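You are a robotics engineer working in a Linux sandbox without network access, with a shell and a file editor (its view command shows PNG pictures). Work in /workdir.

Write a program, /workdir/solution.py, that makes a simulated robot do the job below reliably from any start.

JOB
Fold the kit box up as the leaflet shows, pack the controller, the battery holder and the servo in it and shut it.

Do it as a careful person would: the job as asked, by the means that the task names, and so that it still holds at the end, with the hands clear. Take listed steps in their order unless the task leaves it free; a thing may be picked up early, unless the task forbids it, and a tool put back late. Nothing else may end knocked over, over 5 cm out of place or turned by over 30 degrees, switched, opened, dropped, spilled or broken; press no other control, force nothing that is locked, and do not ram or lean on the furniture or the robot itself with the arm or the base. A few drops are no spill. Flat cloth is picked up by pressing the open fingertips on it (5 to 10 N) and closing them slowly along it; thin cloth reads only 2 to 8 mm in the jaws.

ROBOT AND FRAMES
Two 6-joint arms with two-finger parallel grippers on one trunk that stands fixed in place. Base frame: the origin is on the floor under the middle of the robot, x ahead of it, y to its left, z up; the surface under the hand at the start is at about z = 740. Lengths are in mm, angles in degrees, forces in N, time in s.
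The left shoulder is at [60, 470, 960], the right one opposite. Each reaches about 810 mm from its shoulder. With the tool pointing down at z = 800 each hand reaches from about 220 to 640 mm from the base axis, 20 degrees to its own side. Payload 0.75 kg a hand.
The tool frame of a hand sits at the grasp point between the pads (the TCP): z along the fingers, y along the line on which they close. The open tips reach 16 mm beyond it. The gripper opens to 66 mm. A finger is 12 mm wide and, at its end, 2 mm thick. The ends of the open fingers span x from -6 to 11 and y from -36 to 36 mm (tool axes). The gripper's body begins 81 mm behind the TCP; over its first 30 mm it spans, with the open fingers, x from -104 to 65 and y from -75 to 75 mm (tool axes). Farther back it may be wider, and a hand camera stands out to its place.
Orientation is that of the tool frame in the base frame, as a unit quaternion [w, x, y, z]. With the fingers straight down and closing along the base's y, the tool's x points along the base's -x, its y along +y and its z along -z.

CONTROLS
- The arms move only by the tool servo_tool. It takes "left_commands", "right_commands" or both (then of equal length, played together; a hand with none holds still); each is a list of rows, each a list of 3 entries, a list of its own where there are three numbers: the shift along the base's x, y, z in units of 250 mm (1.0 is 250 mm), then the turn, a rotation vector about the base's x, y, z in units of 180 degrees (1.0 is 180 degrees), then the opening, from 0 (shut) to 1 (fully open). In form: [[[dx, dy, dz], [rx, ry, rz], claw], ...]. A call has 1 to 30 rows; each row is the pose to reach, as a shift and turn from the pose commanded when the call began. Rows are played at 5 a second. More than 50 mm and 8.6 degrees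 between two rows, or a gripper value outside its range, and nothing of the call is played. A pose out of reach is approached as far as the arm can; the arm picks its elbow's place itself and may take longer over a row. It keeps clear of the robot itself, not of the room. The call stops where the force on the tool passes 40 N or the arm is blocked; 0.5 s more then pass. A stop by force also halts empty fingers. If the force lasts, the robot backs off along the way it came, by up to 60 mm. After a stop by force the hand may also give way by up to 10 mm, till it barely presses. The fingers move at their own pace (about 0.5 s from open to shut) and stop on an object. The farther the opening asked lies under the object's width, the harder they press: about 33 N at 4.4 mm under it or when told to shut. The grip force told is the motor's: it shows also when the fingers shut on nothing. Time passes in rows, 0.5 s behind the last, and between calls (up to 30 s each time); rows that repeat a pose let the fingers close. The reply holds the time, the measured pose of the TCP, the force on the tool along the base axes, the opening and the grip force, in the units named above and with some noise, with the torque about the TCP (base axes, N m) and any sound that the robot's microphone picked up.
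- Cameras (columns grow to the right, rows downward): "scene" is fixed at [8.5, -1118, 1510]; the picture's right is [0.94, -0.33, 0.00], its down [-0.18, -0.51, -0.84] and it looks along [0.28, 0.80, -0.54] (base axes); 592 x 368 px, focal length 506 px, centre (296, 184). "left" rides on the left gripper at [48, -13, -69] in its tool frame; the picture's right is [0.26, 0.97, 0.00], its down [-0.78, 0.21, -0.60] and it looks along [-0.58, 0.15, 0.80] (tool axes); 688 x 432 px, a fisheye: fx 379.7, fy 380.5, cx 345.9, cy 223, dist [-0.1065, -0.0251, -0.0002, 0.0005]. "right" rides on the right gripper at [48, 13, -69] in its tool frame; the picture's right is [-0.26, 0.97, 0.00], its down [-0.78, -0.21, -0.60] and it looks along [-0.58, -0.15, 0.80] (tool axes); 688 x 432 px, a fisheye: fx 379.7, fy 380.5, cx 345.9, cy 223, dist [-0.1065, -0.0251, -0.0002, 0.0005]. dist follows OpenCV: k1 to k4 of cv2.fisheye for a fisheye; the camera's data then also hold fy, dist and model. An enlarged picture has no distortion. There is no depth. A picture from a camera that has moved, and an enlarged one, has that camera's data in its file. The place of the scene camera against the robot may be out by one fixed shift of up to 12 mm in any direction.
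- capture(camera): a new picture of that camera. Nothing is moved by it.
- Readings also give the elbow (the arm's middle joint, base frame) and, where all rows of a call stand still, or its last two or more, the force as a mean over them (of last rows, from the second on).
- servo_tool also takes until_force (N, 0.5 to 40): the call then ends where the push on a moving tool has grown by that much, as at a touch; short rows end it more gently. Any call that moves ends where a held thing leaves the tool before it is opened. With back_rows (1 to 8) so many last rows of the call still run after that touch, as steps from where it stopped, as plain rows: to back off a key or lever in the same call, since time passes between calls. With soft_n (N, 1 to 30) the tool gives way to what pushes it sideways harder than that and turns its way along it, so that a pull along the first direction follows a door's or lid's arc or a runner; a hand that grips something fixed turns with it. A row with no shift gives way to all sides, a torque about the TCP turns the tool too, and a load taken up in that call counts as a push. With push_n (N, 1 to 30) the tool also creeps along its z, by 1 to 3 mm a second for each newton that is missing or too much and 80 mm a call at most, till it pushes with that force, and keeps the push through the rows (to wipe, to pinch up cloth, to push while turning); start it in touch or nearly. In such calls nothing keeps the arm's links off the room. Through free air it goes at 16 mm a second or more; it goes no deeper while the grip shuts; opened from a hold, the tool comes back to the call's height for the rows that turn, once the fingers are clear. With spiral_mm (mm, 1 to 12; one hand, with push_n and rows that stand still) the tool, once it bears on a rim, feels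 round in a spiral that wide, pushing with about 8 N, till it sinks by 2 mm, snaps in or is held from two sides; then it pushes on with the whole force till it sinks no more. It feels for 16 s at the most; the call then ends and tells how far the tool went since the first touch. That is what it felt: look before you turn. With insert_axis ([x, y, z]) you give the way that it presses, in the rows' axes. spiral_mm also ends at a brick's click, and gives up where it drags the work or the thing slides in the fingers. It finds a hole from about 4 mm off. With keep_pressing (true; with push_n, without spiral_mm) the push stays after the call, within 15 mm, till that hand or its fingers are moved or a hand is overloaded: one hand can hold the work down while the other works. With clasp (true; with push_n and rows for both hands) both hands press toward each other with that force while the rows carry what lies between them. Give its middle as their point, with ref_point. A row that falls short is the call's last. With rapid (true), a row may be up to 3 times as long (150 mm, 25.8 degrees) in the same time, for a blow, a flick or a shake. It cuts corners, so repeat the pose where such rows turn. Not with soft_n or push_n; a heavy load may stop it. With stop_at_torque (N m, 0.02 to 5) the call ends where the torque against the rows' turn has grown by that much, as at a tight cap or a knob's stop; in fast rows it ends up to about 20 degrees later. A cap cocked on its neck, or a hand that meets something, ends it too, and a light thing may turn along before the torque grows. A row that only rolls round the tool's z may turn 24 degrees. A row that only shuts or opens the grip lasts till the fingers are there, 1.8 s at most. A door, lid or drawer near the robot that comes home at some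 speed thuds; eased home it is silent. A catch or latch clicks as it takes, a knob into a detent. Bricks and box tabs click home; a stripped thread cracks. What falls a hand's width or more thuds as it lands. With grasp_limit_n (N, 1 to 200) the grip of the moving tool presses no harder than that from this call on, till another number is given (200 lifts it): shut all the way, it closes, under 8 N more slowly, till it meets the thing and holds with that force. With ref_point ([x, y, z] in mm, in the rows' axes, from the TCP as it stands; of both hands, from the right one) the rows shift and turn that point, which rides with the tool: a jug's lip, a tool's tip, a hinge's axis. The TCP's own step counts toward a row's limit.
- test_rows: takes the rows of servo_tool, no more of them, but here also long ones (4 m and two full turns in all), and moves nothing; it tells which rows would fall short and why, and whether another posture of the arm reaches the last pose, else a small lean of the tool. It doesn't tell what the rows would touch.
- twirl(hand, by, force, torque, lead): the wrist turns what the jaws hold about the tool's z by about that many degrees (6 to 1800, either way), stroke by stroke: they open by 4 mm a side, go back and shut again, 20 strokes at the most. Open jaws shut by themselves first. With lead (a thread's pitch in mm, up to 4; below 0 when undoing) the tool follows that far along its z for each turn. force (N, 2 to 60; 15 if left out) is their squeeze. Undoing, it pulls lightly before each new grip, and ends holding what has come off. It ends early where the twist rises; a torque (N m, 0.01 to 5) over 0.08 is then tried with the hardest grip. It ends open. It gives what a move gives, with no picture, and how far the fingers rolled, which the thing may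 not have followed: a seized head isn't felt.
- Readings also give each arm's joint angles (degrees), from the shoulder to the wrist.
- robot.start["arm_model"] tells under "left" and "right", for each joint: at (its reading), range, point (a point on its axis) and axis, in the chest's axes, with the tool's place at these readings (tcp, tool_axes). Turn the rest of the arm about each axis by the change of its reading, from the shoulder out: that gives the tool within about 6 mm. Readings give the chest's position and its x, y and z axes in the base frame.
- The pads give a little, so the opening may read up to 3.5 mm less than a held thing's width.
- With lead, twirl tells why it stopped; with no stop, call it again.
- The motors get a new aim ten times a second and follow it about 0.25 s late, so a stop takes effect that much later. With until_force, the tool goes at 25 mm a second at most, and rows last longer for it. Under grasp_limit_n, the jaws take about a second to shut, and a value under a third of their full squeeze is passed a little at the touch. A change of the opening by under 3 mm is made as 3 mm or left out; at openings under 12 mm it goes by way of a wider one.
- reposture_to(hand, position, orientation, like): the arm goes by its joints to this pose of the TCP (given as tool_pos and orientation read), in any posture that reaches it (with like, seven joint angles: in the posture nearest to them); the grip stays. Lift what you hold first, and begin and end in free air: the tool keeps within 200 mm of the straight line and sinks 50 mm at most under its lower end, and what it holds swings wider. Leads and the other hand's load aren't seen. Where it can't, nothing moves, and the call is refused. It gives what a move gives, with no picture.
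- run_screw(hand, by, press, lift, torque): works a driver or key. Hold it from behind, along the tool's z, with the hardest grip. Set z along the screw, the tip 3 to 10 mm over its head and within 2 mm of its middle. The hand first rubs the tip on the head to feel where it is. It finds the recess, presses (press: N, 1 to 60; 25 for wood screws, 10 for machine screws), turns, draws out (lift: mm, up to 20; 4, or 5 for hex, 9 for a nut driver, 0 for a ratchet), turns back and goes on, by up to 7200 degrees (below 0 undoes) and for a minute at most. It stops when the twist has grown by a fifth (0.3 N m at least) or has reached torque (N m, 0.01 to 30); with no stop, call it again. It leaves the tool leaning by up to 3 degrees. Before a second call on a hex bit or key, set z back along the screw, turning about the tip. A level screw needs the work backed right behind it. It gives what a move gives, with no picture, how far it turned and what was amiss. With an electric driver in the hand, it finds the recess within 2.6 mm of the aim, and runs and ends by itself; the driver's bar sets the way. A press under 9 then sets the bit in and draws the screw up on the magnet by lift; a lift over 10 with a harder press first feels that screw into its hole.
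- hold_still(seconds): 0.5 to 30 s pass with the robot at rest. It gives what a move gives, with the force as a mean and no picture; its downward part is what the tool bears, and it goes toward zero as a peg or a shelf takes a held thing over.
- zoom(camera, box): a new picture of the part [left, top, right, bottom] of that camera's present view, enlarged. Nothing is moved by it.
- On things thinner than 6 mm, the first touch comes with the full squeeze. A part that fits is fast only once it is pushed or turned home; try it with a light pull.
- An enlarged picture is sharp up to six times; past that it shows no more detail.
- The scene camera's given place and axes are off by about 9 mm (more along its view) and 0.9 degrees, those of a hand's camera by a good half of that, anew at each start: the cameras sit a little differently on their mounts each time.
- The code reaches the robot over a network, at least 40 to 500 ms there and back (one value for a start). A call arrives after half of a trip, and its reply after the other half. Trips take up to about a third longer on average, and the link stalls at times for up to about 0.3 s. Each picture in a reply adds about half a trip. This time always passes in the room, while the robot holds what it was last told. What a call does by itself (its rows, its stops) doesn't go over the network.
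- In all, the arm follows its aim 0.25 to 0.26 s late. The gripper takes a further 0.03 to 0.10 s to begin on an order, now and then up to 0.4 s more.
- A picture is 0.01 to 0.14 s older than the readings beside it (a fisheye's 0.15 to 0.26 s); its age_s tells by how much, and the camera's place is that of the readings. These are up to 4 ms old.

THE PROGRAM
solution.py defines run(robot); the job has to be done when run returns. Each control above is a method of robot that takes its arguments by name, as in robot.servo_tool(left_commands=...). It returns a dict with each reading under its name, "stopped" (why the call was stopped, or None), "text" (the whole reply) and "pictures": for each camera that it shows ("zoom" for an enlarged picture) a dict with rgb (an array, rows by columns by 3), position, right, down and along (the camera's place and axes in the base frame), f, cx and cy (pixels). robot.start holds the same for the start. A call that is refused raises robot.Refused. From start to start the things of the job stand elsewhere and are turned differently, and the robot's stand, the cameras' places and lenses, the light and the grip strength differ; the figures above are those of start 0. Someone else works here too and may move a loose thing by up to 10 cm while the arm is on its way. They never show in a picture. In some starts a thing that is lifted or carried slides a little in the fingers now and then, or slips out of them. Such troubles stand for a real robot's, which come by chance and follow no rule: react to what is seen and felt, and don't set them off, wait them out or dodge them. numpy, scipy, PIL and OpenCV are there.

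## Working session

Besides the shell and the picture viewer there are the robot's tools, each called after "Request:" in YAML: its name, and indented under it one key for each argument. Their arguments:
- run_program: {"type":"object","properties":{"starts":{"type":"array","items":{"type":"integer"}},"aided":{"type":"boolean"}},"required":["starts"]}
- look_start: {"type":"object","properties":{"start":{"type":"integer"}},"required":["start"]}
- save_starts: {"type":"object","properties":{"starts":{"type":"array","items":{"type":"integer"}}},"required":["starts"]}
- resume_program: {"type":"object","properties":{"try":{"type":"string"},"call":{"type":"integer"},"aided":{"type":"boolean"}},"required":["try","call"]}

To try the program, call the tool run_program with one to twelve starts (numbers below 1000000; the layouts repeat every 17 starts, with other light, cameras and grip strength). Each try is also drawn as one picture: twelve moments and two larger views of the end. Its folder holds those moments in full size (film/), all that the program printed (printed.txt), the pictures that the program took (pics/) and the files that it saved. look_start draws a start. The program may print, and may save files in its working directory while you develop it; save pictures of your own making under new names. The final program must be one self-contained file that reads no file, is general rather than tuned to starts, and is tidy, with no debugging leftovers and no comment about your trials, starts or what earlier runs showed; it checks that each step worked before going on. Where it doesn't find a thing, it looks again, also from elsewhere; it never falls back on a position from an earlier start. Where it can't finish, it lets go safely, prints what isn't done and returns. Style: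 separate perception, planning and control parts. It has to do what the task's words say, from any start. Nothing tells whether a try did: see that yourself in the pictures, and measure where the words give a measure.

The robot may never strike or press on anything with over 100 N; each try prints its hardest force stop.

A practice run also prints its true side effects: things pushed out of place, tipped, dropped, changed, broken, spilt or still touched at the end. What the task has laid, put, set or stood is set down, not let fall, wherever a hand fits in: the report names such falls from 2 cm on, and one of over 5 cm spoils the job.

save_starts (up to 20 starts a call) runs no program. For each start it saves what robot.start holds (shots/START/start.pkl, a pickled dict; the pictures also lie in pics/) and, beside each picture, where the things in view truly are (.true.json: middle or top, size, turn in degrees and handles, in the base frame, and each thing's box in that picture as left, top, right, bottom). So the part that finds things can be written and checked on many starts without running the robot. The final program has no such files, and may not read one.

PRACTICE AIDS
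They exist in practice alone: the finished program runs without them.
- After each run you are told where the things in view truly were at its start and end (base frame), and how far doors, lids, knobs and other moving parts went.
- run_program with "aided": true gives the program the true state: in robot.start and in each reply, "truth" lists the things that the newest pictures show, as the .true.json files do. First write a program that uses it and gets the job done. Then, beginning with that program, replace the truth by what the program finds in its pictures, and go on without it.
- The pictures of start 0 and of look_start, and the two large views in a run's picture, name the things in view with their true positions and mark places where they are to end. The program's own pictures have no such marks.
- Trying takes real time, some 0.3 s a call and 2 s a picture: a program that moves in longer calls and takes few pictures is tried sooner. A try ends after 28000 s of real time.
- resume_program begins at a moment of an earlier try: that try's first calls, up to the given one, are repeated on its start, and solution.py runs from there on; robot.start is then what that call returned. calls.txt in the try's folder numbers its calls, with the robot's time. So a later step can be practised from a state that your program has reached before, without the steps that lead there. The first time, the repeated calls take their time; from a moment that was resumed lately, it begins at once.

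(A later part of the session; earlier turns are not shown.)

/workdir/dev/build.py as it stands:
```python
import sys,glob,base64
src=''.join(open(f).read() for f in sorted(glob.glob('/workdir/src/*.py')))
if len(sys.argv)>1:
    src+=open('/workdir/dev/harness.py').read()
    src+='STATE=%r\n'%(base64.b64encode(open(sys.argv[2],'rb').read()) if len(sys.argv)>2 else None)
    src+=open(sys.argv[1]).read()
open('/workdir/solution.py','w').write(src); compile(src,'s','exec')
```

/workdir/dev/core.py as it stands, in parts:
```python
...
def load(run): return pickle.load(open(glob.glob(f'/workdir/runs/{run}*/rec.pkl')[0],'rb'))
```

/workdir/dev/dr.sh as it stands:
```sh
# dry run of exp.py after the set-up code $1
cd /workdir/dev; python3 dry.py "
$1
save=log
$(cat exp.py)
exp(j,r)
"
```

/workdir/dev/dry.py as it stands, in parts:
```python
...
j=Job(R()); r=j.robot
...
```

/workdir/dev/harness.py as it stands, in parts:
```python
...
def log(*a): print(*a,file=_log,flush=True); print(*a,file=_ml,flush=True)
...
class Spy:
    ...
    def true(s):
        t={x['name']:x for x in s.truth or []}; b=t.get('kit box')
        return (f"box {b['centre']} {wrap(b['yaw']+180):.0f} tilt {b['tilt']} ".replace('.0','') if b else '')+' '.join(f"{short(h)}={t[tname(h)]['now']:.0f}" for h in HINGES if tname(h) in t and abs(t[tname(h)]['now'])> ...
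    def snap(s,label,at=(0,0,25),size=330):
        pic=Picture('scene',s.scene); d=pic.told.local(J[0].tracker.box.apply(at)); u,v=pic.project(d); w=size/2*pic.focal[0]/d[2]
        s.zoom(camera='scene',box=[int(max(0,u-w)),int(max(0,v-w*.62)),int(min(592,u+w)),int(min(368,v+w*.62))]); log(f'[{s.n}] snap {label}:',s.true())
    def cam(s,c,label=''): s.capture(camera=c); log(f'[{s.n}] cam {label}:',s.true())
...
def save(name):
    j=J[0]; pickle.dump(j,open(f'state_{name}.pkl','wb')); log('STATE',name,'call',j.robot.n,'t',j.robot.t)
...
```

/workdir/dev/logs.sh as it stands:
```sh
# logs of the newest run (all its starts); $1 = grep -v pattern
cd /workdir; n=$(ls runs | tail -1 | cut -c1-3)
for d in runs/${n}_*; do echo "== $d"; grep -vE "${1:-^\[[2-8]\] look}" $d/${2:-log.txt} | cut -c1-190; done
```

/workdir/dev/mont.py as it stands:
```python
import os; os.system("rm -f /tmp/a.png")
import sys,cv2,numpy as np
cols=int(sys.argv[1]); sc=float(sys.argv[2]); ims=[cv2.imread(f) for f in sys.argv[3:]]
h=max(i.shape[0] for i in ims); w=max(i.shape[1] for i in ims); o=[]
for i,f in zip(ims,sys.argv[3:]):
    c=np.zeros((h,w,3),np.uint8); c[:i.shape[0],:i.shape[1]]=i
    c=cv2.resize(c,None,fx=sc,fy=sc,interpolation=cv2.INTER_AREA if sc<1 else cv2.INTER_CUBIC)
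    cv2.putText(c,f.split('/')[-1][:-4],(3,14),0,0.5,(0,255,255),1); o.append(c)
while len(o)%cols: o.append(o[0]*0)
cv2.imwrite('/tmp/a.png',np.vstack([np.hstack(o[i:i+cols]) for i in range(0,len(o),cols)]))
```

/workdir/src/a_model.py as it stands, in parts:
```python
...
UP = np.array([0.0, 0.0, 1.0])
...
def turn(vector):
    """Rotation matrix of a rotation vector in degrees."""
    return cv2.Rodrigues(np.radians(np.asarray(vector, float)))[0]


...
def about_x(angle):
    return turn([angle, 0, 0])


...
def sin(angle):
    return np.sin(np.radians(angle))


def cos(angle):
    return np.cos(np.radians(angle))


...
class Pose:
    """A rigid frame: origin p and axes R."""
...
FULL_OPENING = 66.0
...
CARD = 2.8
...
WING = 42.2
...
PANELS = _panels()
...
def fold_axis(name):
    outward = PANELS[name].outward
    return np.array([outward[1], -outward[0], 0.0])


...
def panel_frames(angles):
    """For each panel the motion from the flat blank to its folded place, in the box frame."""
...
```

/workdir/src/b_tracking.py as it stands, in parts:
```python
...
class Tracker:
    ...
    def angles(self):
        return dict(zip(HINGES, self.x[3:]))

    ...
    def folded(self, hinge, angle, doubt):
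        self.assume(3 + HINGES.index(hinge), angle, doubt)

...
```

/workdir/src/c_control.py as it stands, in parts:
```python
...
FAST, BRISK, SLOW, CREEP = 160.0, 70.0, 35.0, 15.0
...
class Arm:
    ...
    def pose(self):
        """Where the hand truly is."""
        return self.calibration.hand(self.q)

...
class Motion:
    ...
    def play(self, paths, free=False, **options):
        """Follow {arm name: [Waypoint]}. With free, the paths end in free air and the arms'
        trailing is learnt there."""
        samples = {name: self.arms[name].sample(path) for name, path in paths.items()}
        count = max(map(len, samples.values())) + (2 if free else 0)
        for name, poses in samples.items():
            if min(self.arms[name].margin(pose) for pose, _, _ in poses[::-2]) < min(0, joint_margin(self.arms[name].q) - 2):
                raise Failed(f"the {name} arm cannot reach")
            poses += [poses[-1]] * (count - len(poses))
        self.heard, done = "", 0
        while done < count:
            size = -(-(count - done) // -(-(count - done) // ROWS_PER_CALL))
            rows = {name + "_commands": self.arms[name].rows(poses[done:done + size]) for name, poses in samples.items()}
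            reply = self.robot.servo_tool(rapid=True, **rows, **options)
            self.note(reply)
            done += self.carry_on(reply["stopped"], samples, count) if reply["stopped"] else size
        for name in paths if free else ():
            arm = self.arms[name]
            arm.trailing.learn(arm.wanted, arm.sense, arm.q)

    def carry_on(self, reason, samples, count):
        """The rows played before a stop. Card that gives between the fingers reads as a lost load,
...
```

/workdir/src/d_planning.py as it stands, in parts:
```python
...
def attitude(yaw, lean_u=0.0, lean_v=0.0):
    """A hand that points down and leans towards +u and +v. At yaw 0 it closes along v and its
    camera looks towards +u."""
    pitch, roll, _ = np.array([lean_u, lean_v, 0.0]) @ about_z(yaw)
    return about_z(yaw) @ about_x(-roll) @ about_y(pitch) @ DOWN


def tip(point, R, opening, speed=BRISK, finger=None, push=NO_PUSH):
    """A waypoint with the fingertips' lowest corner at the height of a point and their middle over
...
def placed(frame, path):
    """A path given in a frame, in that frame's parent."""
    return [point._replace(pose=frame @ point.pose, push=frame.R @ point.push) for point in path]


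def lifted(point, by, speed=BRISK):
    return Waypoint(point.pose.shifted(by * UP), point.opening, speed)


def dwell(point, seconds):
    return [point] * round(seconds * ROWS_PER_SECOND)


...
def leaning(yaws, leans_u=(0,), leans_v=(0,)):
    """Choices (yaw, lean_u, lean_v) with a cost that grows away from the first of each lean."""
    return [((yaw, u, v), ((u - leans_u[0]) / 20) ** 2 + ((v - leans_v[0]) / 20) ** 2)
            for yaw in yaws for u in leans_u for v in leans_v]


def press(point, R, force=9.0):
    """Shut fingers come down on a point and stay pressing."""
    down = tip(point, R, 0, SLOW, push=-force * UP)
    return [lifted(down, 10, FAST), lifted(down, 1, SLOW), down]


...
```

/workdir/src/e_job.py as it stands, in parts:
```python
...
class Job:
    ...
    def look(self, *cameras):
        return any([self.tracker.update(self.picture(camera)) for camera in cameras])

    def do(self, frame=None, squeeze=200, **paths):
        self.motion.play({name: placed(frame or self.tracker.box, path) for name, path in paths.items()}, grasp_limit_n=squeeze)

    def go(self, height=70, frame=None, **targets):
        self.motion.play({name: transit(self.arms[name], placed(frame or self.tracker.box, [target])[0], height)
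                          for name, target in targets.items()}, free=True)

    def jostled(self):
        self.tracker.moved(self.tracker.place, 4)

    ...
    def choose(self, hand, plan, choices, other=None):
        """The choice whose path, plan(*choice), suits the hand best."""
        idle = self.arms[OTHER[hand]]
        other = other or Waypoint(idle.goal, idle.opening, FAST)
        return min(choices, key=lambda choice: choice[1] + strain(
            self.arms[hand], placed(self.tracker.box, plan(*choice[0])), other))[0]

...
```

```bash
cd /workdir && python3 dev/mont.py 2 0.9 runs/049_start14/c162_right.jpg runs/049_start14/c164_right.jpg runs/049_start14/c166_right.jpg runs/049_start14/c167_zoom.jpg; cat runs/049_start14/moves.txt; python3 - <<'E'
import json
d=json.load(open('/workdir/shots/0/pics/000_scene.true.json'))
for t in d['things']:
    if 'wing' in t['name'] or 'flap' in t['name'] or 'lid' in t['name']: print(t)
E
```

```text
  161 t357 r~ [ 104 -236   87] e [-0.6 -1.7 -0.1] F [6 5 6] w66.0 0N
[162] look r ok 95 0.85 [405.8 174.5  -2.8] T412,171,-4 
  163 t360 r  [  97 -252   29] e [ 1.8 -0.1 -2.4] F [25 14 -7] w60.1 0N
[164] cam : box [412, 171, 741] -4 tilt 0 top=90 inner=89 lid=15 flap=46 fs=90 fbe=90 ns=90 nbe=90 nw=99
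  165 t363 r  [  97 -245   51] e [-0.  -0.2 -1.9] F [16 13 -7] w47.4 0N
[166] cam : box [412, 171, 741] -4 tilt 0 top=90 inner=89 lid=16 flap=45 fs=90 fbe=90 ns=90 nbe=90 nw=99
[167] snap rolled: box [412, 171, 741] -4 tilt 0 top=90 inner=89 lid=16 flap=45 fs=90 fbe=90 ns=90 nbe=90 nw=99
  168 t366 r  [ 106 -230  100] e [ 0.5 -0.6  0.3] F [-20 -17   0] w66.0 0N
[169] look r ok 120 0.95 [405.7 174.2  -2.8] T412,171,-4 lid=15/16 fw=3?/0
STATE started call 169 t 366.4
{'name': 'kit box lid', 'centre': [471.0, -281.0, 741.0], 'moves': 'turns', 'axis': [-0.82, -0.57, 0.0], 'pivot': [425.0, -214.0, 741.0], 'now': 0.0, 'shut_open': [90.0, 0.0], 'box': [319, 214, 416, 278]}
```

View /tmp/a.png

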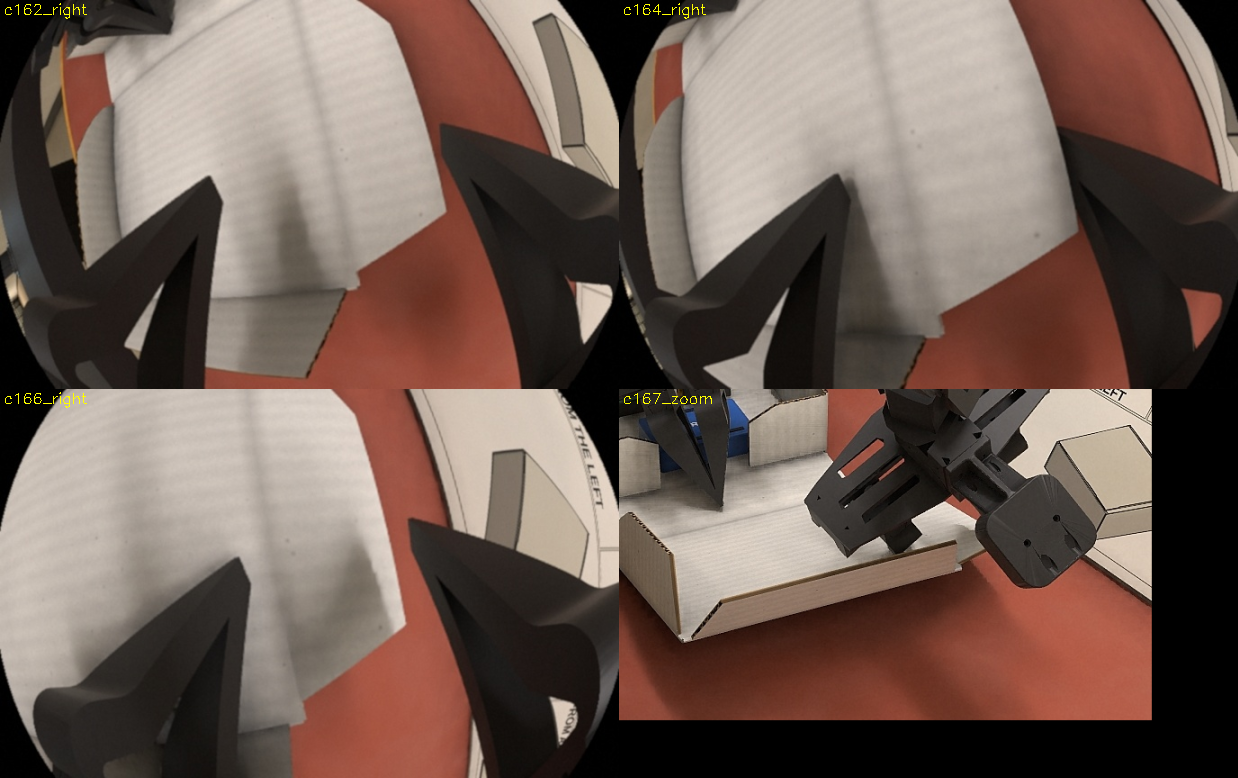

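```bash
cd /workdir && cat runs/042_start14/log.txt | cut -c1-200; sed -n '/^def exp/,$p' runs/042_start14/solution.py; sed -n '/^def exp/,$p' runs/041_start14/solution.py;  sed -n '/^def exp/,$p' runs/039_start14/solution.py; sed -n '/^def exp/,$p' runs/038_start14/solution.py; cat runs/038_start14/log.txt runs/039_start14/log.txt | cut -c1-200
```

```text
shut box [404, -66, 742] -5 tilt 0 front=90 top=71 inner=109 back=9 lid=-2 fs=90 fbe=91 ns=90 nbe=90 8.2 29.6
  !! 86  ['heard: click, click']
down box [403, -62, 741] -5 tilt 0 front=90 top=82 inner=98 back=9 lid=-2 fs=90 fbe=90 ns=90 nbe=90 9.2 5.4
open box [403, -61, 741] -5 tilt 0 front=90 top=82 inner=97 back=9 lid=-2 fs=90 fbe=90 ns=90 nbe=90 30.1 0.0
[89] look l ok 60 0.98 [401.7 -57.9  -4.2] T403,-61,-5 fbe=75?/90
[90] look r ok 96 0.98 [400.3 -56.9  -4.1] T403,-61,-5 fbe=75?/90
press box [403, -61, 741] -5 tilt 0 front=90 top=90 inner=89 back=9 lid=-2 fs=90 fbe=90 ns=90 nbe=90 0.0 25.3
after box [403, -60, 741] -4 tilt 0 front=89 top=91 inner=88 back=8 lid=-2 fs=90 fbe=90 ns=90 nbe=90 0.0 24.8
STATE tray call 93 t 224.8
go:1073 _p:1253 play:840 Failed('the left arm cannot reach')
def exp(j,r):
    R=attitude(0,-10,0)
    def at(inner,z,outer=HALF_DEPTH+1.5): return tip((0,inner,z),R,outer-inner,SLOW,-ALONG_V)
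    def st(l): log(l,r.true(),j.arms['left'].width, r.lastr['left_finger_force'])
    shut=tip((0,83,12),R,0,SLOW)
    j.do(left=[at(58,12),at(64,12),at(72,12)]+[shut]*3); st('shut')
    j.do(right=[tip((0,-30,40),attitude(-80,0,-30),0)])
    j.do(left=[shut]*3+[tip((0,83,7),R,0,CREEP,push=(0,0,-7))]*3+[lifted(shut,-3)],squeeze=5); st('down')
    j.do(left=[tip((0,83,10),R,30,SLOW)]*2+[tip((0,83,75),R,30)],squeeze=5); st('open')
    for h,a in (('front',90),('top',82),('inner',98),('far side',90),('near side',90),('far front ear',90),('near front ear',90)): j.tracker.folded(h,a,1)
    j.jostled()
    j.go(left=tip((0,60,90),attitude(90,0,15),66),right=tip((-20,-160,90),attitude(-80,0,0),66)); j.look('left','right')
    p=press((0,83,54),attitude(0,-10,0),14)
    j.go(0,left=p[0]); j.do(left=p); st('press'); j.do(left=[lifted(p[0],30)]); st('after')
    T=on_table((0,0,0))
    save('tray')
    for pt,a in (((590,175,90),(-28,25,-12)),((410,240,90),(-30,0,0)),((300,330,90),(-30,0,0)),((330,340,60),(-110,0,0))):
        j.go(0,T,left=tip(pt,attitude(*a),66)); r.cam('left')
def exp(j,r):
    R=attitude(0,-10,0)
    def at(inner,z,outer=HALF_DEPTH+1.5): return tip((0,inner,z),R,outer-inner,SLOW,-ALONG_V)
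    def st(l): log(l,r.true(),j.arms['left'].width, r.lastr['left_finger_force'])
    j.do(left=[at(58,12),at(64,11),at(72,11)]+[tip((0,83,11),R,0,SLOW)]*3); st('shut')
    for sq,z in ((12,11),(7,11),(5,11),(5,4),(3,4)):
        j.do(left=[tip((0,83,z),R,0,SLOW,push=(0,0,-8*(z<8)))]*3,squeeze=sq); st(sq)
    r.snap('in',(0,80,35),260)
    j.do(left=[tip((0,83,8),R,40,SLOW)]*3); r.cam('left'); r.snap('in',(0,80,35),260); save('clicked')
def exp(j,r):
    A=j.tracker.angles
    p=roll_in(A['front'],0,0,-10)
    j.do(left=p[:-3]); log(r.true())
    R=attitude(0,-10,0)
    def at(inner,z,outer=HALF_DEPTH+1.5): return tip((0,inner,z),R,outer-inner,SLOW,-ALONG_V)
    j.do(left=[at(62,20),at(62,15),at(62,15)]); r.cam('left'); save('rolled')
    for v in (66,70,74,78,82):
        j.do(left=[at(v,13)]*2); log(v,r.true(),j.arms['left'].width, r.lastr['left_finger_force'])
    r.snap('in',(0,80,35),260)
    j.do(left=[at(55,13,100)]*3); r.cam('left'); r.snap('in',(0,80,35),260); save('clicked')
def exp(j,r):
    p=j.best_path('left',partial(tip_tray,j.tracker.angles['near side'],42),leaning((90,-90),(0,),(25,15)))
    j.go(left=p[0]); j.do(left=p[:-9],squeeze=5); log(r.true()); j.do(left=p[-9:],squeeze=5); log(r.true())
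    under,up=raise_front(0,0)
    j.go(110,left=under[0]); j.do(left=under)
    hold = press((0, -30, CARD), attitude(-80, 0, -30),12)
    j.go(40,right=lifted(hold[0],10)); j.do(right=hold); j.jostled(); j.tracker.folded('back',10,6)
    j.do(left=up); j.tracker.folded('front',35,20)
    for h in ('top','inner'): j.tracker.folded(h,0,2)
    j.go(0,left=roll_in(41,0,0,0)[0]._replace(opening=66)); j.look('left'); save('raised')
    A=j.tracker.angles
    p=roll_in(A['front'],0,0,-10)
    j.do(left=p[:7]); r.cam('left')
    j.do(left=p[7:10]); r.cam('left')
    j.do(left=p[10:13]); r.cam('left')
    j.do(left=p[13:17]); r.cam('left')
    j.do(left=p[17:]); r.cam('left'); r.snap('in',(0,80,35),260)
box [402, -81, 794] -5 tilt 37 back=36 fs=79 fbe=91 ns=90 nfe=85 nbe=90
box [403, -64, 753] -5 tilt 8 back=8 fs=79 fbe=91 ns=91 nfe=84 nbe=90
[70] look l ok 96 0.67 [401.4 -59.3  -4.1] T404,-63,-5 front=37/38 back=7/8 ffe=75?/86 fbe=75?/91
STATE raised call 70 t 187.9
[72] cam : box [404, -63, 741] -5 tilt 0 front=90 top=4 inner=3 back=8 fs=79 ffe=90 fbe=91 ns=89 nfe=90 nbe=90
[74] cam : box [404, -63, 741] -5 tilt 0 front=91 top=34 inner=13 back=8 fs=79 ffe=95 fbe=91 ns=88 nfe=93 nbe=90
[76] cam : box [404, -63, 741] -5 tilt 0 front=91 top=61 inner=25 back=8 fs=84 ffe=98 fbe=91 ns=88 nfe=103 nbe=90
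[78] cam : box [404, -63, 741] -5 tilt 0 front=88 top=98 inner=26 back=8 fs=90 ffe=90 fbe=91 ns=90 nfe=90 nbe=90
  !! 79 stopped in row 3 (left hand): the held thing left the tool; the commanded pose is now the measured one []
[81] cam : box [405, -63, 741] -5 tilt 0 front=90 top=98 inner=60 back=8 fs=90 ffe=90 fbe=91 ns=90 nfe=90 nbe=90
[82] snap in: box [405, -63, 741] -5 tilt 0 front=90 top=98 inner=60 back=8 fs=90 ffe=90 fbe=91 ns=90 nfe=90 nbe=90
  !! 72 stopped in row 17 (left hand): the held thing left the tool; the commanded pose is now the measured one []
box [404, -63, 741] -5 tilt 0 front=90 top=98 inner=36 back=8 fs=90 ffe=91 fbe=91 ns=90 nfe=91 nbe=90
  !! 73 stopped in row 6 (left hand): the held thing left the tool; the commanded pose is now the measured one []
[74] cam : box [404, -63, 741] -5 tilt 0 front=90 top=98 inner=51 back=8 fs=90 ffe=90 fbe=91 ns=90 nfe=90 nbe=90
STATE rolled call 74 t 199.8
  !! 75 stopped in row 2 (left hand): the held thing left the tool; the commanded pose is now the measured one []
66 box [405, -63, 741] -5 tilt 0 front=90 top=96 inner=62 back=8 fs=90 ffe=90 fbe=91 ns=90 nfe=90 nbe=90 20.4 25.3
70 box [405, -63, 741] -5 tilt 0 front=89 top=97 inner=63 back=8 fs=90 ffe=90 fbe=91 ns=90 nfe=90 nbe=90 20.5 13.2
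74 box [405, -64, 741] -5 tilt 0 front=89 top=92 inner=69 back=8 fs=90 ffe=90 fbe=91 ns=90 nfe=90 nbe=90 19.0 27.3
78 box [405, -64, 741] -5 tilt 0 front=89 top=90 inner=72 back=8 fs=90 ffe=90 fbe=91 ns=90 nfe=90 nbe=90 18.6 26.0
82 box [405, -63, 741] -5 tilt 0 front=89 top=88 inner=75 back=8 fs=90 ffe=90 fbe=91 ns=90 nfe=90 nbe=90 18.1 24.5
[80] snap in: box [405, -63, 741] -5 tilt 0 front=89 top=88 inner=75 back=8 fs=90 ffe=90 fbe=91 ns=90 nfe=90 nbe=90
[82] cam : box [405, -63, 741] -5 tilt 0 front=88 top=85 inner=60 back=8 lid=-2 fs=90 ffe=90 fbe=91 ns=90 nfe=90 nbe=90
[83] snap in: box [405, -63, 741] -5 tilt 0 front=88 top=85 inner=60 back=8 lid=-2 fs=90 ffe=90 fbe=91 ns=90 nfe=90 nbe=90
STATE clicked call 83 t 207.7
```

```bash
cd /workdir && cat >> src/d_planning.py <<'E'


def fork(tab, R, inside, roll, opening, press=0.0, speed=BRISK):
    """On the flat lid: the fingers either side of a tab (a wing or the flap), rolled inwards about its
    crease, with the inner fingertip on the lid so far inside the crease."""
    panel = PANELS[tab]
    point = panel.crease - inside * panel.outward + [0, -18 * abs(panel.outward[0]), CARD / 2]
    return tip(point, turn(roll * fold_axis(tab)) @ R, opening, speed, -panel.outward, -press * UP)


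def start_tab(tab, lean, R):
    """With the lid off the table: the outer finger bears on the tab's edge and rolls it up round the inner fingertip."""
    at = partial(fork, tab, R)
    touching = (WING + 6) * (cos(lean) - 0.1 * sin(lean))
    beside, clear = at(20, -lean, FULL_OPENING), at(22, 0, FULL_OPENING)
    bearing = at(6, -lean, touching - 5, speed=CREEP)
    return [lifted(beside, 55), beside, bearing, bearing, at(6, 14, 35), at(6, 33, 29), at(6, 38, 10, speed=SLOW),
            at(6, 38, 10)], [at(8, 20, 35), clear, lifted(clear, 55)]


def finish_tab(tab, top, R):
    """The inner fingertip pins the lid to the table while the outer one takes the started tab over to an angle."""
    at = partial(fork, tab, R, 34)
    pressed = 34 * sin(top) / sin(top - 40) + 1.5
    back = [at(35, 50, 6), at(20, FULL_OPENING, 4), at(12, FULL_OPENING)]
    return ([lifted(at(8, FULL_OPENING), 55), lifted(at(8, FULL_OPENING), 3), at(8, FULL_OPENING, 7, CREEP),
             at(21, 55, 7), at(34, 43, 9), at(40, max(28, pressed), 12, SLOW)] + dwell(at(40, pressed, 13), 0.4),
            back + [lifted(back[-1], 55)])
E
cat > dev/exp.py <<'E'
def lidf(j,drop=1.5):
    A=j.tracker.angles; A['back']-=drop
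    return panel_frames(A)['lid']
def tab_choices(tab):
    return leaning((0,),(0,10,20)) if tab=='flap' else leaning((-90,90),(0,),(0,10,-10,20,-20))
def start(j,r,tab):
    lean=16 if tab=='flap' else 20
    c=j.choose('right',lambda *l:placed(lidf(j),start_tab(tab,lean,attitude(*l))[0]),tab_choices(tab)); log(c)
    a,b=start_tab(tab,lean,attitude(*c))
    j.go(90,right=placed(lidf(j),a)[0]); j.look('right')
    L=lidf(j); a,b=placed(L,a),placed(L,b)
    j.do(right=a[:4]); r.cam('right'); j.do(right=a[4:]); r.snap('rolled',(0,-240,40))
    if tab=='flap':
        c0=PANELS['back'].crease
        def up(w,ang): return w._replace(pose=Pose(c0+about_x(-ang)@(w.pose.p-c0),w.pose.R),speed=FAST)
        b=[up(a[-1],x) for x in (12,24,36,36,24,12)]+[up(w,8) for w in b]
        j.tracker.folded('back',16,5); j.tracker.folded('lid',-2,2)
    else: j.tracker.folded('back',j.tracker.angles['back'],3); j.tracker.folded('lid',j.tracker.angles['lid'],2)
    j.do(right=b); j.tracker.folded(tab,50,20); j.jostled(); j.look('right')
def finish(j,r,tab,top,sec):
    c=j.choose('right',lambda *l:finish_tab(tab,top,attitude(*l))[0],tab_choices(tab)); log(c)
    a,b=finish_tab(tab,top,attitude(*c))
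    j.go(110,right=lifted(a[0],30)); j.look('right')
    j.do(right=a); r.hold_still(seconds=sec); r.snap('over',(0,-240,40)); j.do(right=b)
    j.tracker.folded(tab,80,25); j.tracker.folded('back',4,4); j.tracker.folded('lid',-1,2); j.jostled(); j.look('right')
def exp(j,r):
    for h in ('far back ear','near back ear','top','inner'): j.tracker.folded(h,90,1)
    j.tracker.folded('back',8,2); j.tracker.folded('lid',-2,1.5)
    hold=press((0,25,CARD),attitude(75,-12,25),12)
    j.go(90,left=lifted(hold[0],40)); j.do(left=hold)
    for t in ('flap','far wing','near wing'): start(j,r,t); save(t.split()[0])
E
sh dev/dr.sh "at((400,-57,-4),**TRAY,back=8,lid=-2)"; cat >> dev/exp.py <<'E'
    for t in ('near wing','far wing'): finish(j,r,t,150,6)
    save('wings')
E
echo; sh dev/dr.sh "at((400,-57,-4),**TRAY,back=8,lid=-2)" | tail -9
```

```text
4s exp:33 | l 514 HANDS 4
6s exp:33 | l 511 BOX top 9 HANDS 13
      chose [0 0 0]
9s start:13 | r 545 HANDS 41
12s start:15 | r 330
16s start:15 | r 424
20s start:22 | r 469
      chose [ 90   0 -10]
23s start:13 | r 535
25s start:15 | r 533
30s start:15 | r 515 q5=21 BOX flap 14
33s start:22 | r 475 q5=21 BOX flap 16
      chose [ 90   0 -10]
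36s start:13 | r 438
38s start:15 | r 270 q5=23 PLAT 12
43s start:15 | r 412 PLAT 16 BOX flap 14
46s start:22 | r 402 BOX flap 16

46s start:22 | r 402 BOX flap 16
      chose [90  0  0]
48s finish:26 | r 341
53s finish:27 | r 440 BOX flap 7
56s finish:27 | r 427 BOX lid 9
      chose [90  0 10]
59s finish:26 | r 448
64s finish:27 | r 443 TABLE 28
67s finish:27 | r 428
```

```bash
cd /workdir && sed -i 's/attitude(75,-12,25),12/attitude(75,-12,21),12/' dev/exp.py && python3 dev/build.py dev/exp.py runs/042_start14/state_tray.pkl; tail -8 runs/042_start14/calls.txt | cut -c1-150
```

```text
86 213.6 s servo_tool
87 215.7 s servo_tool
88 218.0 s servo_tool
89 218.2 s capture
90 218.8 s capture
91 222.1 s servo_tool
92 223.6 s servo_tool
93 224.8 s servo_tool
```

Request:
resume_program:
  try: "042_start14"
  call: 93
  aided: true

```text
start 14: the program ran to its end; ended at 263 s after 21 calls; force stops 1, the hardest at 50 N; side effects: kit box is still touched; kit box right dust is still touched; picture: runs/050_start14/film.png
truly, at the start (base frame, mm): kit box middle [388.0, -5.0, 741.0], turned 162.0 degrees; controller middle [630.0, 164.0, 750.0], turned 20.0 degrees; kit box inside top [388.0, -7.0, 743.0], turned 162.0 degrees; battery holder middle [434.0, 233.0, 750.0], turned -120.0 degrees; servo middle [321.0, 323.0, 750.0], turned 115.0 degrees; kit box back wall middle [354.0, -112.0, 741.0], turned to -0.0 degrees (shut 90.0, open 0.0); kit box right side middle [277.0, 31.0, 741.0], turned to 0.0 degrees (shut 90.0, open 0.0); kit box right back ear middle [243.0, -76.0, 741.0], turned to 0.0 degrees (shut 90.0, open 0.0); kit box front wall middle [422.0, 102.0, 741.0], turned to -0.0 degrees (shut 90.0, open 0.0); kit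 box left side middle [500.0, -41.0, 741.0], turned to 0.0 degrees (shut 90.0, open 0.0); kit box left back ear middle [466.0, -147.0, 741.0], turned to 0.0 degrees (shut 90.0, open 0.0); kit box right front ear middle [311.0, 138.0, 741.0], turned to -0.0 degrees (shut 90.0, open 0.0); kit box wall top middle [431.0, 130.0, 741.0], turned to -0.0 degrees (shut 90.0, open 0.0); kit box lid middle [321.0, -214.0, 741.0], turned to 0.0 degrees (shut 90.0, open 0.0); kit box inner wall middle [440.0, 157.0, 741.0], turned to -0.0 degrees (shut 90.0, open 0.0); kit box left front ear middle [534.0, 67.0, 741.0], turned to -0.0 degrees (shut 90.0, open 0.0)
truly, at the end (base frame, mm): kit box middle [404.0, -57.0, 741.0], turned 176.0 degrees; controller middle [630.0, 164.0, 750.0], turned 20.0 degrees; kit box inside top [404.0, -59.0, 743.0], turned 176.0 degrees; battery holder middle [434.0, 233.0, 750.0], turned -120.0 degrees; kit box right lid wing middle [280.0, -271.0, 742.0], turned to -1.5 degrees (shut 90.0, open 0.0); kit box inner wall middle [410.0, 23.0, 767.0], turned to 87.8 degrees (shut 90.0, open 0.0); kit box front wall middle [410.0, 30.0, 767.0], turned to 89.4 degrees (shut 90.0, open 0.0); kit box wall top middle [410.0, 26.0, 792.0], turned to 91.4 degrees (shut 90.0, open 0.0); kit box right front ear middle [348.0, 31.0, 767.0], turned to 89.6 degrees (shut 90.0, open 0.0); kit box right side middle [313.0, -50.0, 767.0], turned to 90.2 degrees (shut 90.0, open 0.0); kit box left side middle [495.0, -64.0, 767.0], turned to 89.8 degrees (shut 90.0, open 0.0); kit box lid middle [387.0, -276.0, 742.0], turned to -1.1 degrees (shut 90.0, open 0.0); kit box right back ear middle [335.0, -135.0, 767.0], turned to 89.6 degrees (shut 90.0, open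 0.0); kit box left back ear middle [460.0, -144.0, 767.0], turned to 90.4 degrees (shut 90.0, open 0.0); kit box lid flap middle [380.0, -378.0, 746.0], turned to 8.4 degrees (shut 90.0, open 0.0); kit box back wall middle [395.0, -169.0, 742.0], turned to 1.1 degrees (shut 90.0, open 0.0)
truly, parts that move: kit box back wall turns from 90 (shut) to 0 (open) degrees: -0 at the start, -0 to 9.9 on the way, 1.1 at the end; kit box right side turns from 90 (shut) to 0 (open) degrees: 0 at the start, 0 to 90.2 on the way, 90.2 at the end; kit box right back ear turns from 90 (shut) to 0 (open) degrees: 0 at the start, 0 to 89.7 on the way, 89.6 at the end; kit box front wall turns from 90 (shut) to 0 (open) degrees: -0 at the start, -0 to 89.5 on the way, 89.4 at the end; kit box left side turns from 90 (shut) to 0 (open) degrees: 0 at the start, 0 to 89.9 on the way, 89.8 at the end; kit box left back ear turns from 90 (shut) to 0 (open) degrees: 0 at the start, 0 to 90.5 on the way, 90.4 at the end; kit box right front ear turns from 90 (shut) to 0 (open) degrees: -0 at the start, -0 to 89.6 on the way, 89.6 at the end; kit box wall top turns from 90 (shut) to 0 (open) degrees: -0 at the start, -0 to 91.4 on the way, 91.4 at the end
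```

```bash
cd /workdir && sh dev/logs.sh xxx moves.txt | sed 's/front=8. top=9. inner=8. //; s/fs=90 fbe=90 ns=90 nbe=90//'
```

```text
== runs/050_start14
  94 t227 l~ [-1 25 57] e [-0.6 -0.4  1.9] F [1 0 4] w0.0 25N
  95 t229 l  [-1 25  5] e [-1.4  0.5 -0.3] F [-8  6 19] w0.0 25N
(0, 0, 0)
  96 t231 r~ [  -1 -307   67] e [-0.8  1.  -1.3] F [4 2 7] w65.8 0N
[97] look r ok 82 0.79 [400.1 -56.8  -4. ] T403,-60,-4 
  98 t234 r  [   2 -319   21] e [ 2.3 -6.4 -1.1] F [ 8 -7 -8] w41.0 4N
[99] cam : box [403, -57, 741] -5 tilt 0 front=90 top=91 inner=88 back=10 lid=-7 flap=-2 fs=90 fbe=90 ns=90 nfe=90 nbe=90
  100 t238 r  [   0 -295   29] e [ 0.1  1.6 -1.2] F [-10 -11   5] w10.3 0N
[101] snap rolled: box [403, -57, 741] -5 tilt 0 lid=-3 flap=8 fs=90 fbe=90 ns=90 nfe=90 nbe=90
  102 t242 r  [   1 -289  109] e [ 1.4  2.  -2.7] F [-2 -2 -9] w66.0 0N
[103] look r ok 82 0.87 [400.2 -54.3  -3.9] T403,-57,-5 back=6/6 flap=9/8
STATE flap call 103 t 242.5
(90, 0, 10)
  104 t246 r~ [  96 -235   49] e [-1.9  0.8 -3.7] F [-8 -3  4] w66.0 0N
[105] look r ok 90 0.95 [400.3 -53.6  -3.8] T403,-57,-5 flap=9
  106 t248 r  [ 104 -234   12] e [5.1 2.4 9.6] F [-15  -8  -1] w38.8 0N
[107] cam : box [403, -57, 741] -5 tilt 0 back=2 lid=-2 fs=90 fbe=90 fw=-2 ns=90 nfe=90 nbe=90
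  108 t253 r  [  85 -235   13] e [ 0.3  1.6 -0.4] F [3 2 4] w9.8 0N
[109] snap rolled: box [403, -57, 741] -5 tilt 0 lid=-3 flap=8 fs=90 fbe=90 ns=90 nfe=90 nbe=90
  110 t257 r  [  98 -235   63] e [ 0.1  0.8 -1.1] F [-3 -2 -8] w65.8 0N
[111] look r ok 78 0.87 [400.4 -53.7  -3.7] T403,-57,-5 back=4 flap=8 fw=-0?/0
STATE far call 111 t 256.8
(90, 0, 20)
  112 t260 r~ [ -97 -238   46] e [ 0.8 -0.1 -1.5] F [3 4 7] w65.8 0N
[113] look r ok 93 0.93 [400.2 -53.1  -3.9] T403,-57,-5 flap=9 fw=1
  !! 114 stopped in row 6 (right hand): the force on the tool passed its limit at 50 N (the readings are from after the []
  114 t263 r  [ -97 -236   15] e [0. 0. 0.] F [-3 -3 14] w64.9 0N
start:1393 do:1179 _p:1362 play:900 carry_on:915 Stopped('stopped in row 6 (right hand): the force on the tool passed its limit at 50 N (the readings are from after the stop); the commanded 
```

```bash
cd /workdir && python3 dev/mont.py 3 0.7 runs/050_start14/c097* runs/050_start14/c099* runs/050_start14/c101*
```

```text
(no output)
```

View /tmp/a.png

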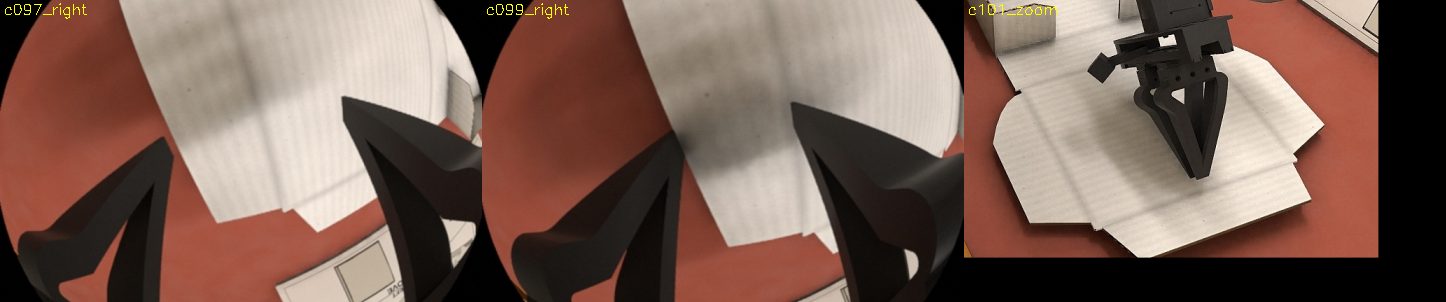

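```bash
cd /workdir && sed -i 's/beside, clear = at(20, -lean, FULL_OPENING)/beside, clear = at(9, -lean, FULL_OPENING)/' src/d_planning.py && sed -i "s/start(j,r,t); save(t.split()\[0\])/start(j,r,t); save(t.split()[0]); assert j.tracker.angles[t]>30/" dev/exp.py && python3 dev/build.py dev/exp.py runs/042_start14/state_tray.pkl
cat > dev/l.sh <<'E'
sh /workdir/dev/logs.sh "${2:-^\[[2-8]\] look}" ${1:-moves.txt} | sed -E 's/ (front|top|inner|fs|ns|fbe|nbe|ffe|nfe)=(8[7-9]|9[0-2])( |$)/ /g; s/ (front|top|inner|fs|ns|fbe|nbe|ffe|nfe)=(8[7-9]|9[0-2])( |$)/ /g; s/ tilt 0//; s/, 741\]/]/'
E
```

```text
(no output)
```

Request:
resume_program:
  try: "042_start14"
  call: 93
  aided: true

```text
start 14: the program ran to its end; ended at 275 s after 27 calls; force stops 0; side effects: kit box is still touched; picture: runs/051_start14/film.png
truly, at the start (base frame, mm): kit box middle [388.0, -5.0, 741.0], turned 162.0 degrees; controller middle [630.0, 164.0, 750.0], turned 20.0 degrees; kit box inside top [388.0, -7.0, 743.0], turned 162.0 degrees; battery holder middle [434.0, 233.0, 750.0], turned -120.0 degrees; servo middle [321.0, 323.0, 750.0], turned 115.0 degrees; kit box back wall middle [354.0, -112.0, 741.0], turned to -0.0 degrees (shut 90.0, open 0.0); kit box right side middle [277.0, 31.0, 741.0], turned to 0.0 degrees (shut 90.0, open 0.0); kit box right back ear middle [243.0, -76.0, 741.0], turned to 0.0 degrees (shut 90.0, open 0.0); kit box front wall middle [422.0, 102.0, 741.0], turned to -0.0 degrees (shut 90.0, open 0.0); kit box left side middle [500.0, -41.0, 741.0], turned to 0.0 degrees (shut 90.0, open 0.0); kit box left back ear middle [466.0, -147.0, 741.0], turned to 0.0 degrees (shut 90.0, open 0.0); kit box right front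 ear middle [311.0, 138.0, 741.0], turned to -0.0 degrees (shut 90.0, open 0.0); kit box wall top middle [431.0, 130.0, 741.0], turned to -0.0 degrees (shut 90.0, open 0.0); kit box lid middle [321.0, -214.0, 741.0], turned to 0.0 degrees (shut 90.0, open 0.0); kit box inner wall middle [440.0, 157.0, 741.0], turned to -0.0 degrees (shut 90.0, open 0.0); kit box left front ear middle [534.0, 67.0, 741.0], turned to -0.0 degrees (shut 90.0, open 0.0)
truly, at the end (base frame, mm): kit box middle [402.0, -60.0, 741.0], turned 175.0 degrees; controller middle [630.0, 164.0, 750.0], turned 20.0 degrees; kit box inside top [402.0, -61.0, 743.0], turned 175.0 degrees; battery holder middle [434.0, 233.0, 750.0], turned -120.0 degrees; servo middle [321.0, 323.0, 750.0], turned 115.0 degrees; kit box inner wall middle [409.0, 20.0, 767.0], turned to 87.8 degrees (shut 90.0, open 0.0); kit box front wall middle [410.0, 27.0, 767.0], turned to 89.4 degrees (shut 90.0, open 0.0); kit box wall top middle [410.0, 24.0, 792.0], turned to 91.4 degrees (shut 90.0, open 0.0); kit box right front ear middle [348.0, 29.0, 767.0], turned to 89.6 degrees (shut 90.0, open 0.0); kit box right side middle [311.0, -51.0, 767.0], turned to 90.2 degrees (shut 90.0, open 0.0); kit box right lid wing middle [276.0, -271.0, 753.0], turned to 0.3 degrees (shut 90.0, open 0.0); kit box left side middle [493.0, -68.0, 767.0], turned to 89.8 degrees (shut 90.0, open 0.0); kit box right back ear middle [332.0, -137.0, 767.0], turned to 89.7 degrees (shut 90.0, open 0.0); kit box left back ear middle [457.0, -148.0, 767.0], turned to 90.5 degrees (shut 90.0, open 0.0); kit box back wall middle [392.0, -171.0, 744.0], turned to 5.5 degrees (shut 90.0, open 0.0); kit box lid middle [382.0, -277.0, 753.0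], turned to -0.8 degrees (shut 90.0, open 0.0)
truly, parts that move: kit box back wall turns from 90 (shut) to 0 (open) degrees: -0 at the start, -0 to 9.2 on the way, 5.5 at the end; kit box right side turns from 90 (shut) to 0 (open) degrees: 0 at the start, 0 to 90.2 on the way, 90.2 at the end; kit box right back ear turns from 90 (shut) to 0 (open) degrees: 0 at the start, 0 to 89.7 on the way, 89.7 at the end; kit box front wall turns from 90 (shut) to 0 (open) degrees: -0 at the start, -0 to 89.5 on the way, 89.4 at the end; kit box left side turns from 90 (shut) to 0 (open) degrees: 0 at the start, 0 to 89.9 on the way, 89.8 at the end; kit box left back ear turns from 90 (shut) to 0 (open) degrees: 0 at the start, 0 to 90.5 on the way, 90.5 at the end; kit box right front ear turns from 90 (shut) to 0 (open) degrees: -0 at the start, -0 to 89.6 on the way, 89.6 at the end; kit box wall top turns from 90 (shut) to 0 (open) degrees: -0 at the start, -0 to 91.5 on the way, 91.4 at the end
```

```bash
cd /workdir && sh dev/l.sh
```

```text
== runs/051_start14
  94 t227 l~ [ 0 25 57] e [-0.1 -0.4  2.5] F [ 4 -4  5] w0.0 25N
  95 t229 l  [-2 24  4] e [-2.  -1.1 -1.3] F [ 4 -9 15] w0.0 25N
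(0, 0, 0)
  96 t232 r~ [  -1 -317   68] e [-1.2  1.5 -0.6] F [4 2 7] w65.8 0N
[97] look r ok 86 0.83 [400.2 -56.6  -4.1] T403,-60,-5 
  98 t235 r  [   3 -319   18] e [ 2.7 -5.9  1.1] F [ -9 -11  -4] w41.0 4N
[99] cam : box [403, -59] -4 back=7 lid=-3 flap=2 nfe=90 
  100 t240 r  [   3 -297   28] e [2.7 0.2 1.9] F [-10 -11  10] w10.4 3N
[101] snap rolled: box [403, -59] -5 lid=-2 flap=104 nfe=90 
  !! 102 stopped in row 3 (right hand): the held thing left the tool; the commanded pose is now the measured one []
  103 t245 r  [  -1 -296  104] e [-0.8 -2.  -3. ] F [ -1  -2 -10] w66.0 0N
[104] look r ok 74 0.90 [399.9 -55.5  -3.9] T403,-59,-5 back=10/9 flap=53/54
STATE flap call 104 t 245.2
(90, 0, 0)
  105 t248 r~ [ 105 -234   61] e [-4.2 -3.3 -4.4] F [-21  -8   3] w66.0 0N
[106] look r FAIL 78 0.60 [399.9 -55.5  -3.9] T403,-59,-5 
  107 t252 r  [ 106 -234   19] e [6.9 2.6 3.3] F [27 12 -7] w39.7 2N
[108] cam : box [403, -59] -5 flap=54 nfe=90 
  109 t257 r  [  90 -238   30] e [ 4.8 -2.7  4.1] F [ 2 -4  9] w13.1 16N
[110] snap rolled: box [402, -60] -5 flap=54 fw=84 
  111 t260 r  [ 101 -226   77] e [2.7 3.2 0.8] F [-3 -3 -9] w66.0 0N
[112] look r ok 76 0.79 [398.2 -58.5  -4. ] T402,-60,-5 back=8 fw=45/42
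STATE far call 112 t 260.5
(90, 0, 10)
  113 t264 r~ [-108 -233   60] e [1.2 1.1 0.9] F [3 3 6] w66.0 0N
[114] look r ok 95 0.82 [398.6 -55.6  -4.5] T402,-60,-5 fw=42
  !! 115  ["right hand out of reach, approached as far as the arm can: row 3 (row 3: the arm would meet the robot's body; short by 13.0 mm and 0.0 degrees)"]
  115 t266 r  [-108 -234   43] e [-9.3  2.5 36.7] F [2 4 7] w66.0 0N
[116] cam : box [402, -60] -5 flap=53 nfe=90 
  117 t270 r  [ -99 -242   43] e [-14.4  -5.8  25.7] F [-13  -9   4] w10.0 0N
[118] snap rolled: box [402, -60] -5 flap=53 nfe=90 
  119 t274 r  [-112 -240   93] e [-14.2  -5.9  25.8] F [ -1  -3 -11] w65.8 0N
[120] look r ok 125 0.82 [398.1 -55.1  -4.7] T402,-60,-5 back=6/6 nw=-0?/0
STATE near call 120 t 274.2
AssertionError()
```

```bash
cd /workdir && python3 - <<'E'
import re
p='src/c_control.py'; s=open(p).read()
s=s.replace('''            done += self.carry_on(reply["stopped"], samples, count) if reply["stopped"] else size
''','''            reason = reply["stopped"] or next((key for key in reply if "out of reach" in key), None)
            done += self.carry_on(reason, samples, count) if reason else size
''')
open(p,'w').write(s)
p='dev/exp.py'; s=open(p).read()
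s=s.replace("lean=16 if tab=='flap' else 20","lean=15")
s=s.replace("b=[up(a[-1],x) for x in (12,24,36,36,24,12)]+[up(w,8) for w in b]","g=a[-1]._replace(opening=0); b=[g,g]+[up(g,x) for x in (12,24,36,48,48,36,24,16)]+[up(w,14) for w in b]")
s=s.replace("j.tracker.folded('back',16,5)","j.tracker.folded('back',20,6)")
s=s.replace("leaning((-90,90),(0,),(0,10,-10,20,-20))","leaning((-90,90),(0,),(-10,0,10,20,-20,-30))")
open(p,'w').write(s)
E
python3 dev/build.py dev/exp.py runs/042_start14/state_tray.pkl
```

```text
(no output)
```

Request:
resume_program:
  try: "042_start14"
  call: 93
  aided: true

```text
start 14: the program ran to its end; ended at 265 s after 21 calls; force stops 0; side effects: kit box is still touched; picture: runs/052_start14/film.png
truly, at the start (base frame, mm): kit box middle [388.0, -5.0, 741.0], turned 162.0 degrees; controller middle [630.0, 164.0, 750.0], turned 20.0 degrees; kit box inside top [388.0, -7.0, 743.0], turned 162.0 degrees; battery holder middle [434.0, 233.0, 750.0], turned -120.0 degrees; servo middle [321.0, 323.0, 750.0], turned 115.0 degrees; kit box back wall middle [354.0, -112.0, 741.0], turned to -0.0 degrees (shut 90.0, open 0.0); kit box right side middle [277.0, 31.0, 741.0], turned to 0.0 degrees (shut 90.0, open 0.0); kit box right back ear middle [243.0, -76.0, 741.0], turned to 0.0 degrees (shut 90.0, open 0.0); kit box front wall middle [422.0, 102.0, 741.0], turned to -0.0 degrees (shut 90.0, open 0.0); kit box left side middle [500.0, -41.0, 741.0], turned to 0.0 degrees (shut 90.0, open 0.0); kit box left back ear middle [466.0, -147.0, 741.0], turned to 0.0 degrees (shut 90.0, open 0.0); kit box right front ear middle [311.0, 138.0, 741.0], turned to -0.0 degrees (shut 90.0, open 0.0); kit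 box wall top middle [431.0, 130.0, 741.0], turned to -0.0 degrees (shut 90.0, open 0.0); kit box lid middle [321.0, -214.0, 741.0], turned to 0.0 degrees (shut 90.0, open 0.0); kit box inner wall middle [440.0, 157.0, 741.0], turned to -0.0 degrees (shut 90.0, open 0.0); kit box left front ear middle [534.0, 67.0, 741.0], turned to -0.0 degrees (shut 90.0, open 0.0)
truly, at the end (base frame, mm): kit box middle [401.0, -59.0, 741.0], turned 174.0 degrees; controller middle [630.0, 164.0, 750.0], turned 20.0 degrees; kit box inside top [401.0, -61.0, 743.0], turned 174.0 degrees; battery holder middle [434.0, 233.0, 750.0], turned -120.0 degrees; servo middle [321.0, 323.0, 750.0], turned 115.0 degrees; kit box right lid wing middle [271.0, -269.0, 753.0], turned to 0.3 degrees (shut 90.0, open 0.0); kit box inner wall middle [409.0, 20.0, 767.0], turned to 87.9 degrees (shut 90.0, open 0.0); kit box front wall middle [410.0, 27.0, 767.0], turned to 89.4 degrees (shut 90.0, open 0.0); kit box wall top middle [410.0, 24.0, 792.0], turned to 91.3 degrees (shut 90.0, open 0.0); kit box right front ear middle [348.0, 30.0, 767.0], turned to 89.6 degrees (shut 90.0, open 0.0); kit box right side middle [310.0, -49.0, 767.0], turned to 90.2 degrees (shut 90.0, open 0.0); kit box left side middle [492.0, -69.0, 767.0], turned to 89.8 degrees (shut 90.0, open 0.0); kit box lid middle [377.0, -277.0, 752.0], turned to 2.4 degrees (shut 90.0, open 0.0); kit box right back ear middle [329.0, -135.0, 767.0], turned to 89.6 degrees (shut 90.0, open 0.0); kit box left back ear middle [455.0, -149.0, 767.0], turned to 90.5 degrees (shut 90.0, open 0.0); kit box lid flap middle [368.0, -367.0, 779.0], turned to 56.8 degrees (shut 90.0, open 0.0)
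truly, parts that move: kit box back wall turns from 90 (shut) to 0 (open) degrees: -0 at the start, -0 to 8.8 on the way, 3.2 at the end; kit box right side turns from 90 (shut) to 0 (open) degrees: 0 at the start, 0 to 90.2 on the way, 90.2 at the end; kit box right back ear turns from 90 (shut) to 0 (open) degrees: 0 at the start, 0 to 89.7 on the way, 89.6 at the end; kit box front wall turns from 90 (shut) to 0 (open) degrees: -0 at the start, -0 to 89.5 on the way, 89.4 at the end; kit box left side turns from 90 (shut) to 0 (open) degrees: 0 at the start, 0 to 89.9 on the way, 89.8 at the end; kit box left back ear turns from 90 (shut) to 0 (open) degrees: 0 at the start, 0 to 90.5 on the way, 90.5 at the end; kit box right front ear turns from 90 (shut) to 0 (open) degrees: -0 at the start, -0 to 89.6 on the way, 89.6 at the end; kit box wall top turns from 90 (shut) to 0 (open) degrees: -0 at the start, -0 to 91.4 on the way, 91.3 at the end
```

```bash
cd /workdir && sh dev/l.sh
```

```text
== runs/052_start14
  94 t227 l~ [-1 25 57] e [-0.6 -0.4  1.9] F [1 0 4] w0.0 25N
  95 t229 l  [-1 25  5] e [-1.4  0.5 -0.3] F [-8  6 19] w0.0 25N
(0, 0, 0)
  96 t232 r~ [  -1 -318   69] e [-1.4  1.  -0.2] F [3 2 7] w65.8 0N
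[97] look r ok 74 0.74 [400.1 -56.7  -4. ] T403,-60,-5 
  98 t235 r  [   2 -319   19] e [ 1.5 -5.6 -2.5] F [ -6 -10  -9] w41.8 4N
[99] cam : box [403, -58] -4 back=8 lid=-3 nfe=90 
  100 t239 r  [   2 -295   33] e [2.2 1.7 3.6] F [-12 -11  14] w8.4 6N
[101] snap rolled: box [403, -58] -4 lid=-2 flap=99 nfe=90 
  102 t245 r  [   0 -278  130] e [-0.4  1.2 -2. ] F [-1 -1 -9] w65.6 0N
[103] look r ok 96 0.84 [399.7 -55.4  -4.2] T402,-59,-5 back=12/9 lid=-0/5 flap=58/57
STATE flap call 103 t 244.8
(90, 0, 0)
  104 t248 r~ [ 107 -226   74] e [-3.1 -0.  -2.1] F [-11  -6   3] w65.6 0N
[105] look r ok 108 0.82 [399.2 -55.   -4. ] T402,-59,-5 lid=1/5
  106 t251 r  [ 106 -234   25] e [5.5 1.4 0.3] F [26 11 -7] w41.3 2N
[107] cam : box [402, -59] -5 lid=4 flap=57 nfe=90 
  108 t255 r  [  90 -238   35] e [ 5.5 -4.6  0.9] F [ 7 -1  6] w12.5 6N
[109] snap rolled: box [401, -59] -6 flap=57 fw=74 
  110 t259 r  [  98 -222   82] e [-0.3  1.5 -2. ] F [-2 -2 -9] w66.0 0N
[111] look r ok 84 0.79 [398.2 -57.6  -5.3] T401,-59,-6 back=6 fw=39/36
STATE far call 111 t 259.1
(90, 0, 10)
  112 t263 r~ [-108 -231   58] e [ 1.8  1.9 -2.9] F [2 4 8] w66.0 0N
[113] look r ok 103 0.84 [398.2 -55.6  -5.6] T401,-59,-6 fw=37
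  !! 114  ["right hand out of reach, approached as far as the arm can: row 4 (row 4: the arm would meet the robot's body; short by 14.0 mm and 0.0 degrees)"]
  114 t265 r  [-109 -235   32] e [0. 0. 0.] F [1 5 7] w66.0 0N
start:1394 do:1180 _p:1363 play:901 carry_on:916 Stopped('right hand out of reach, approached as far as the arm can')
```

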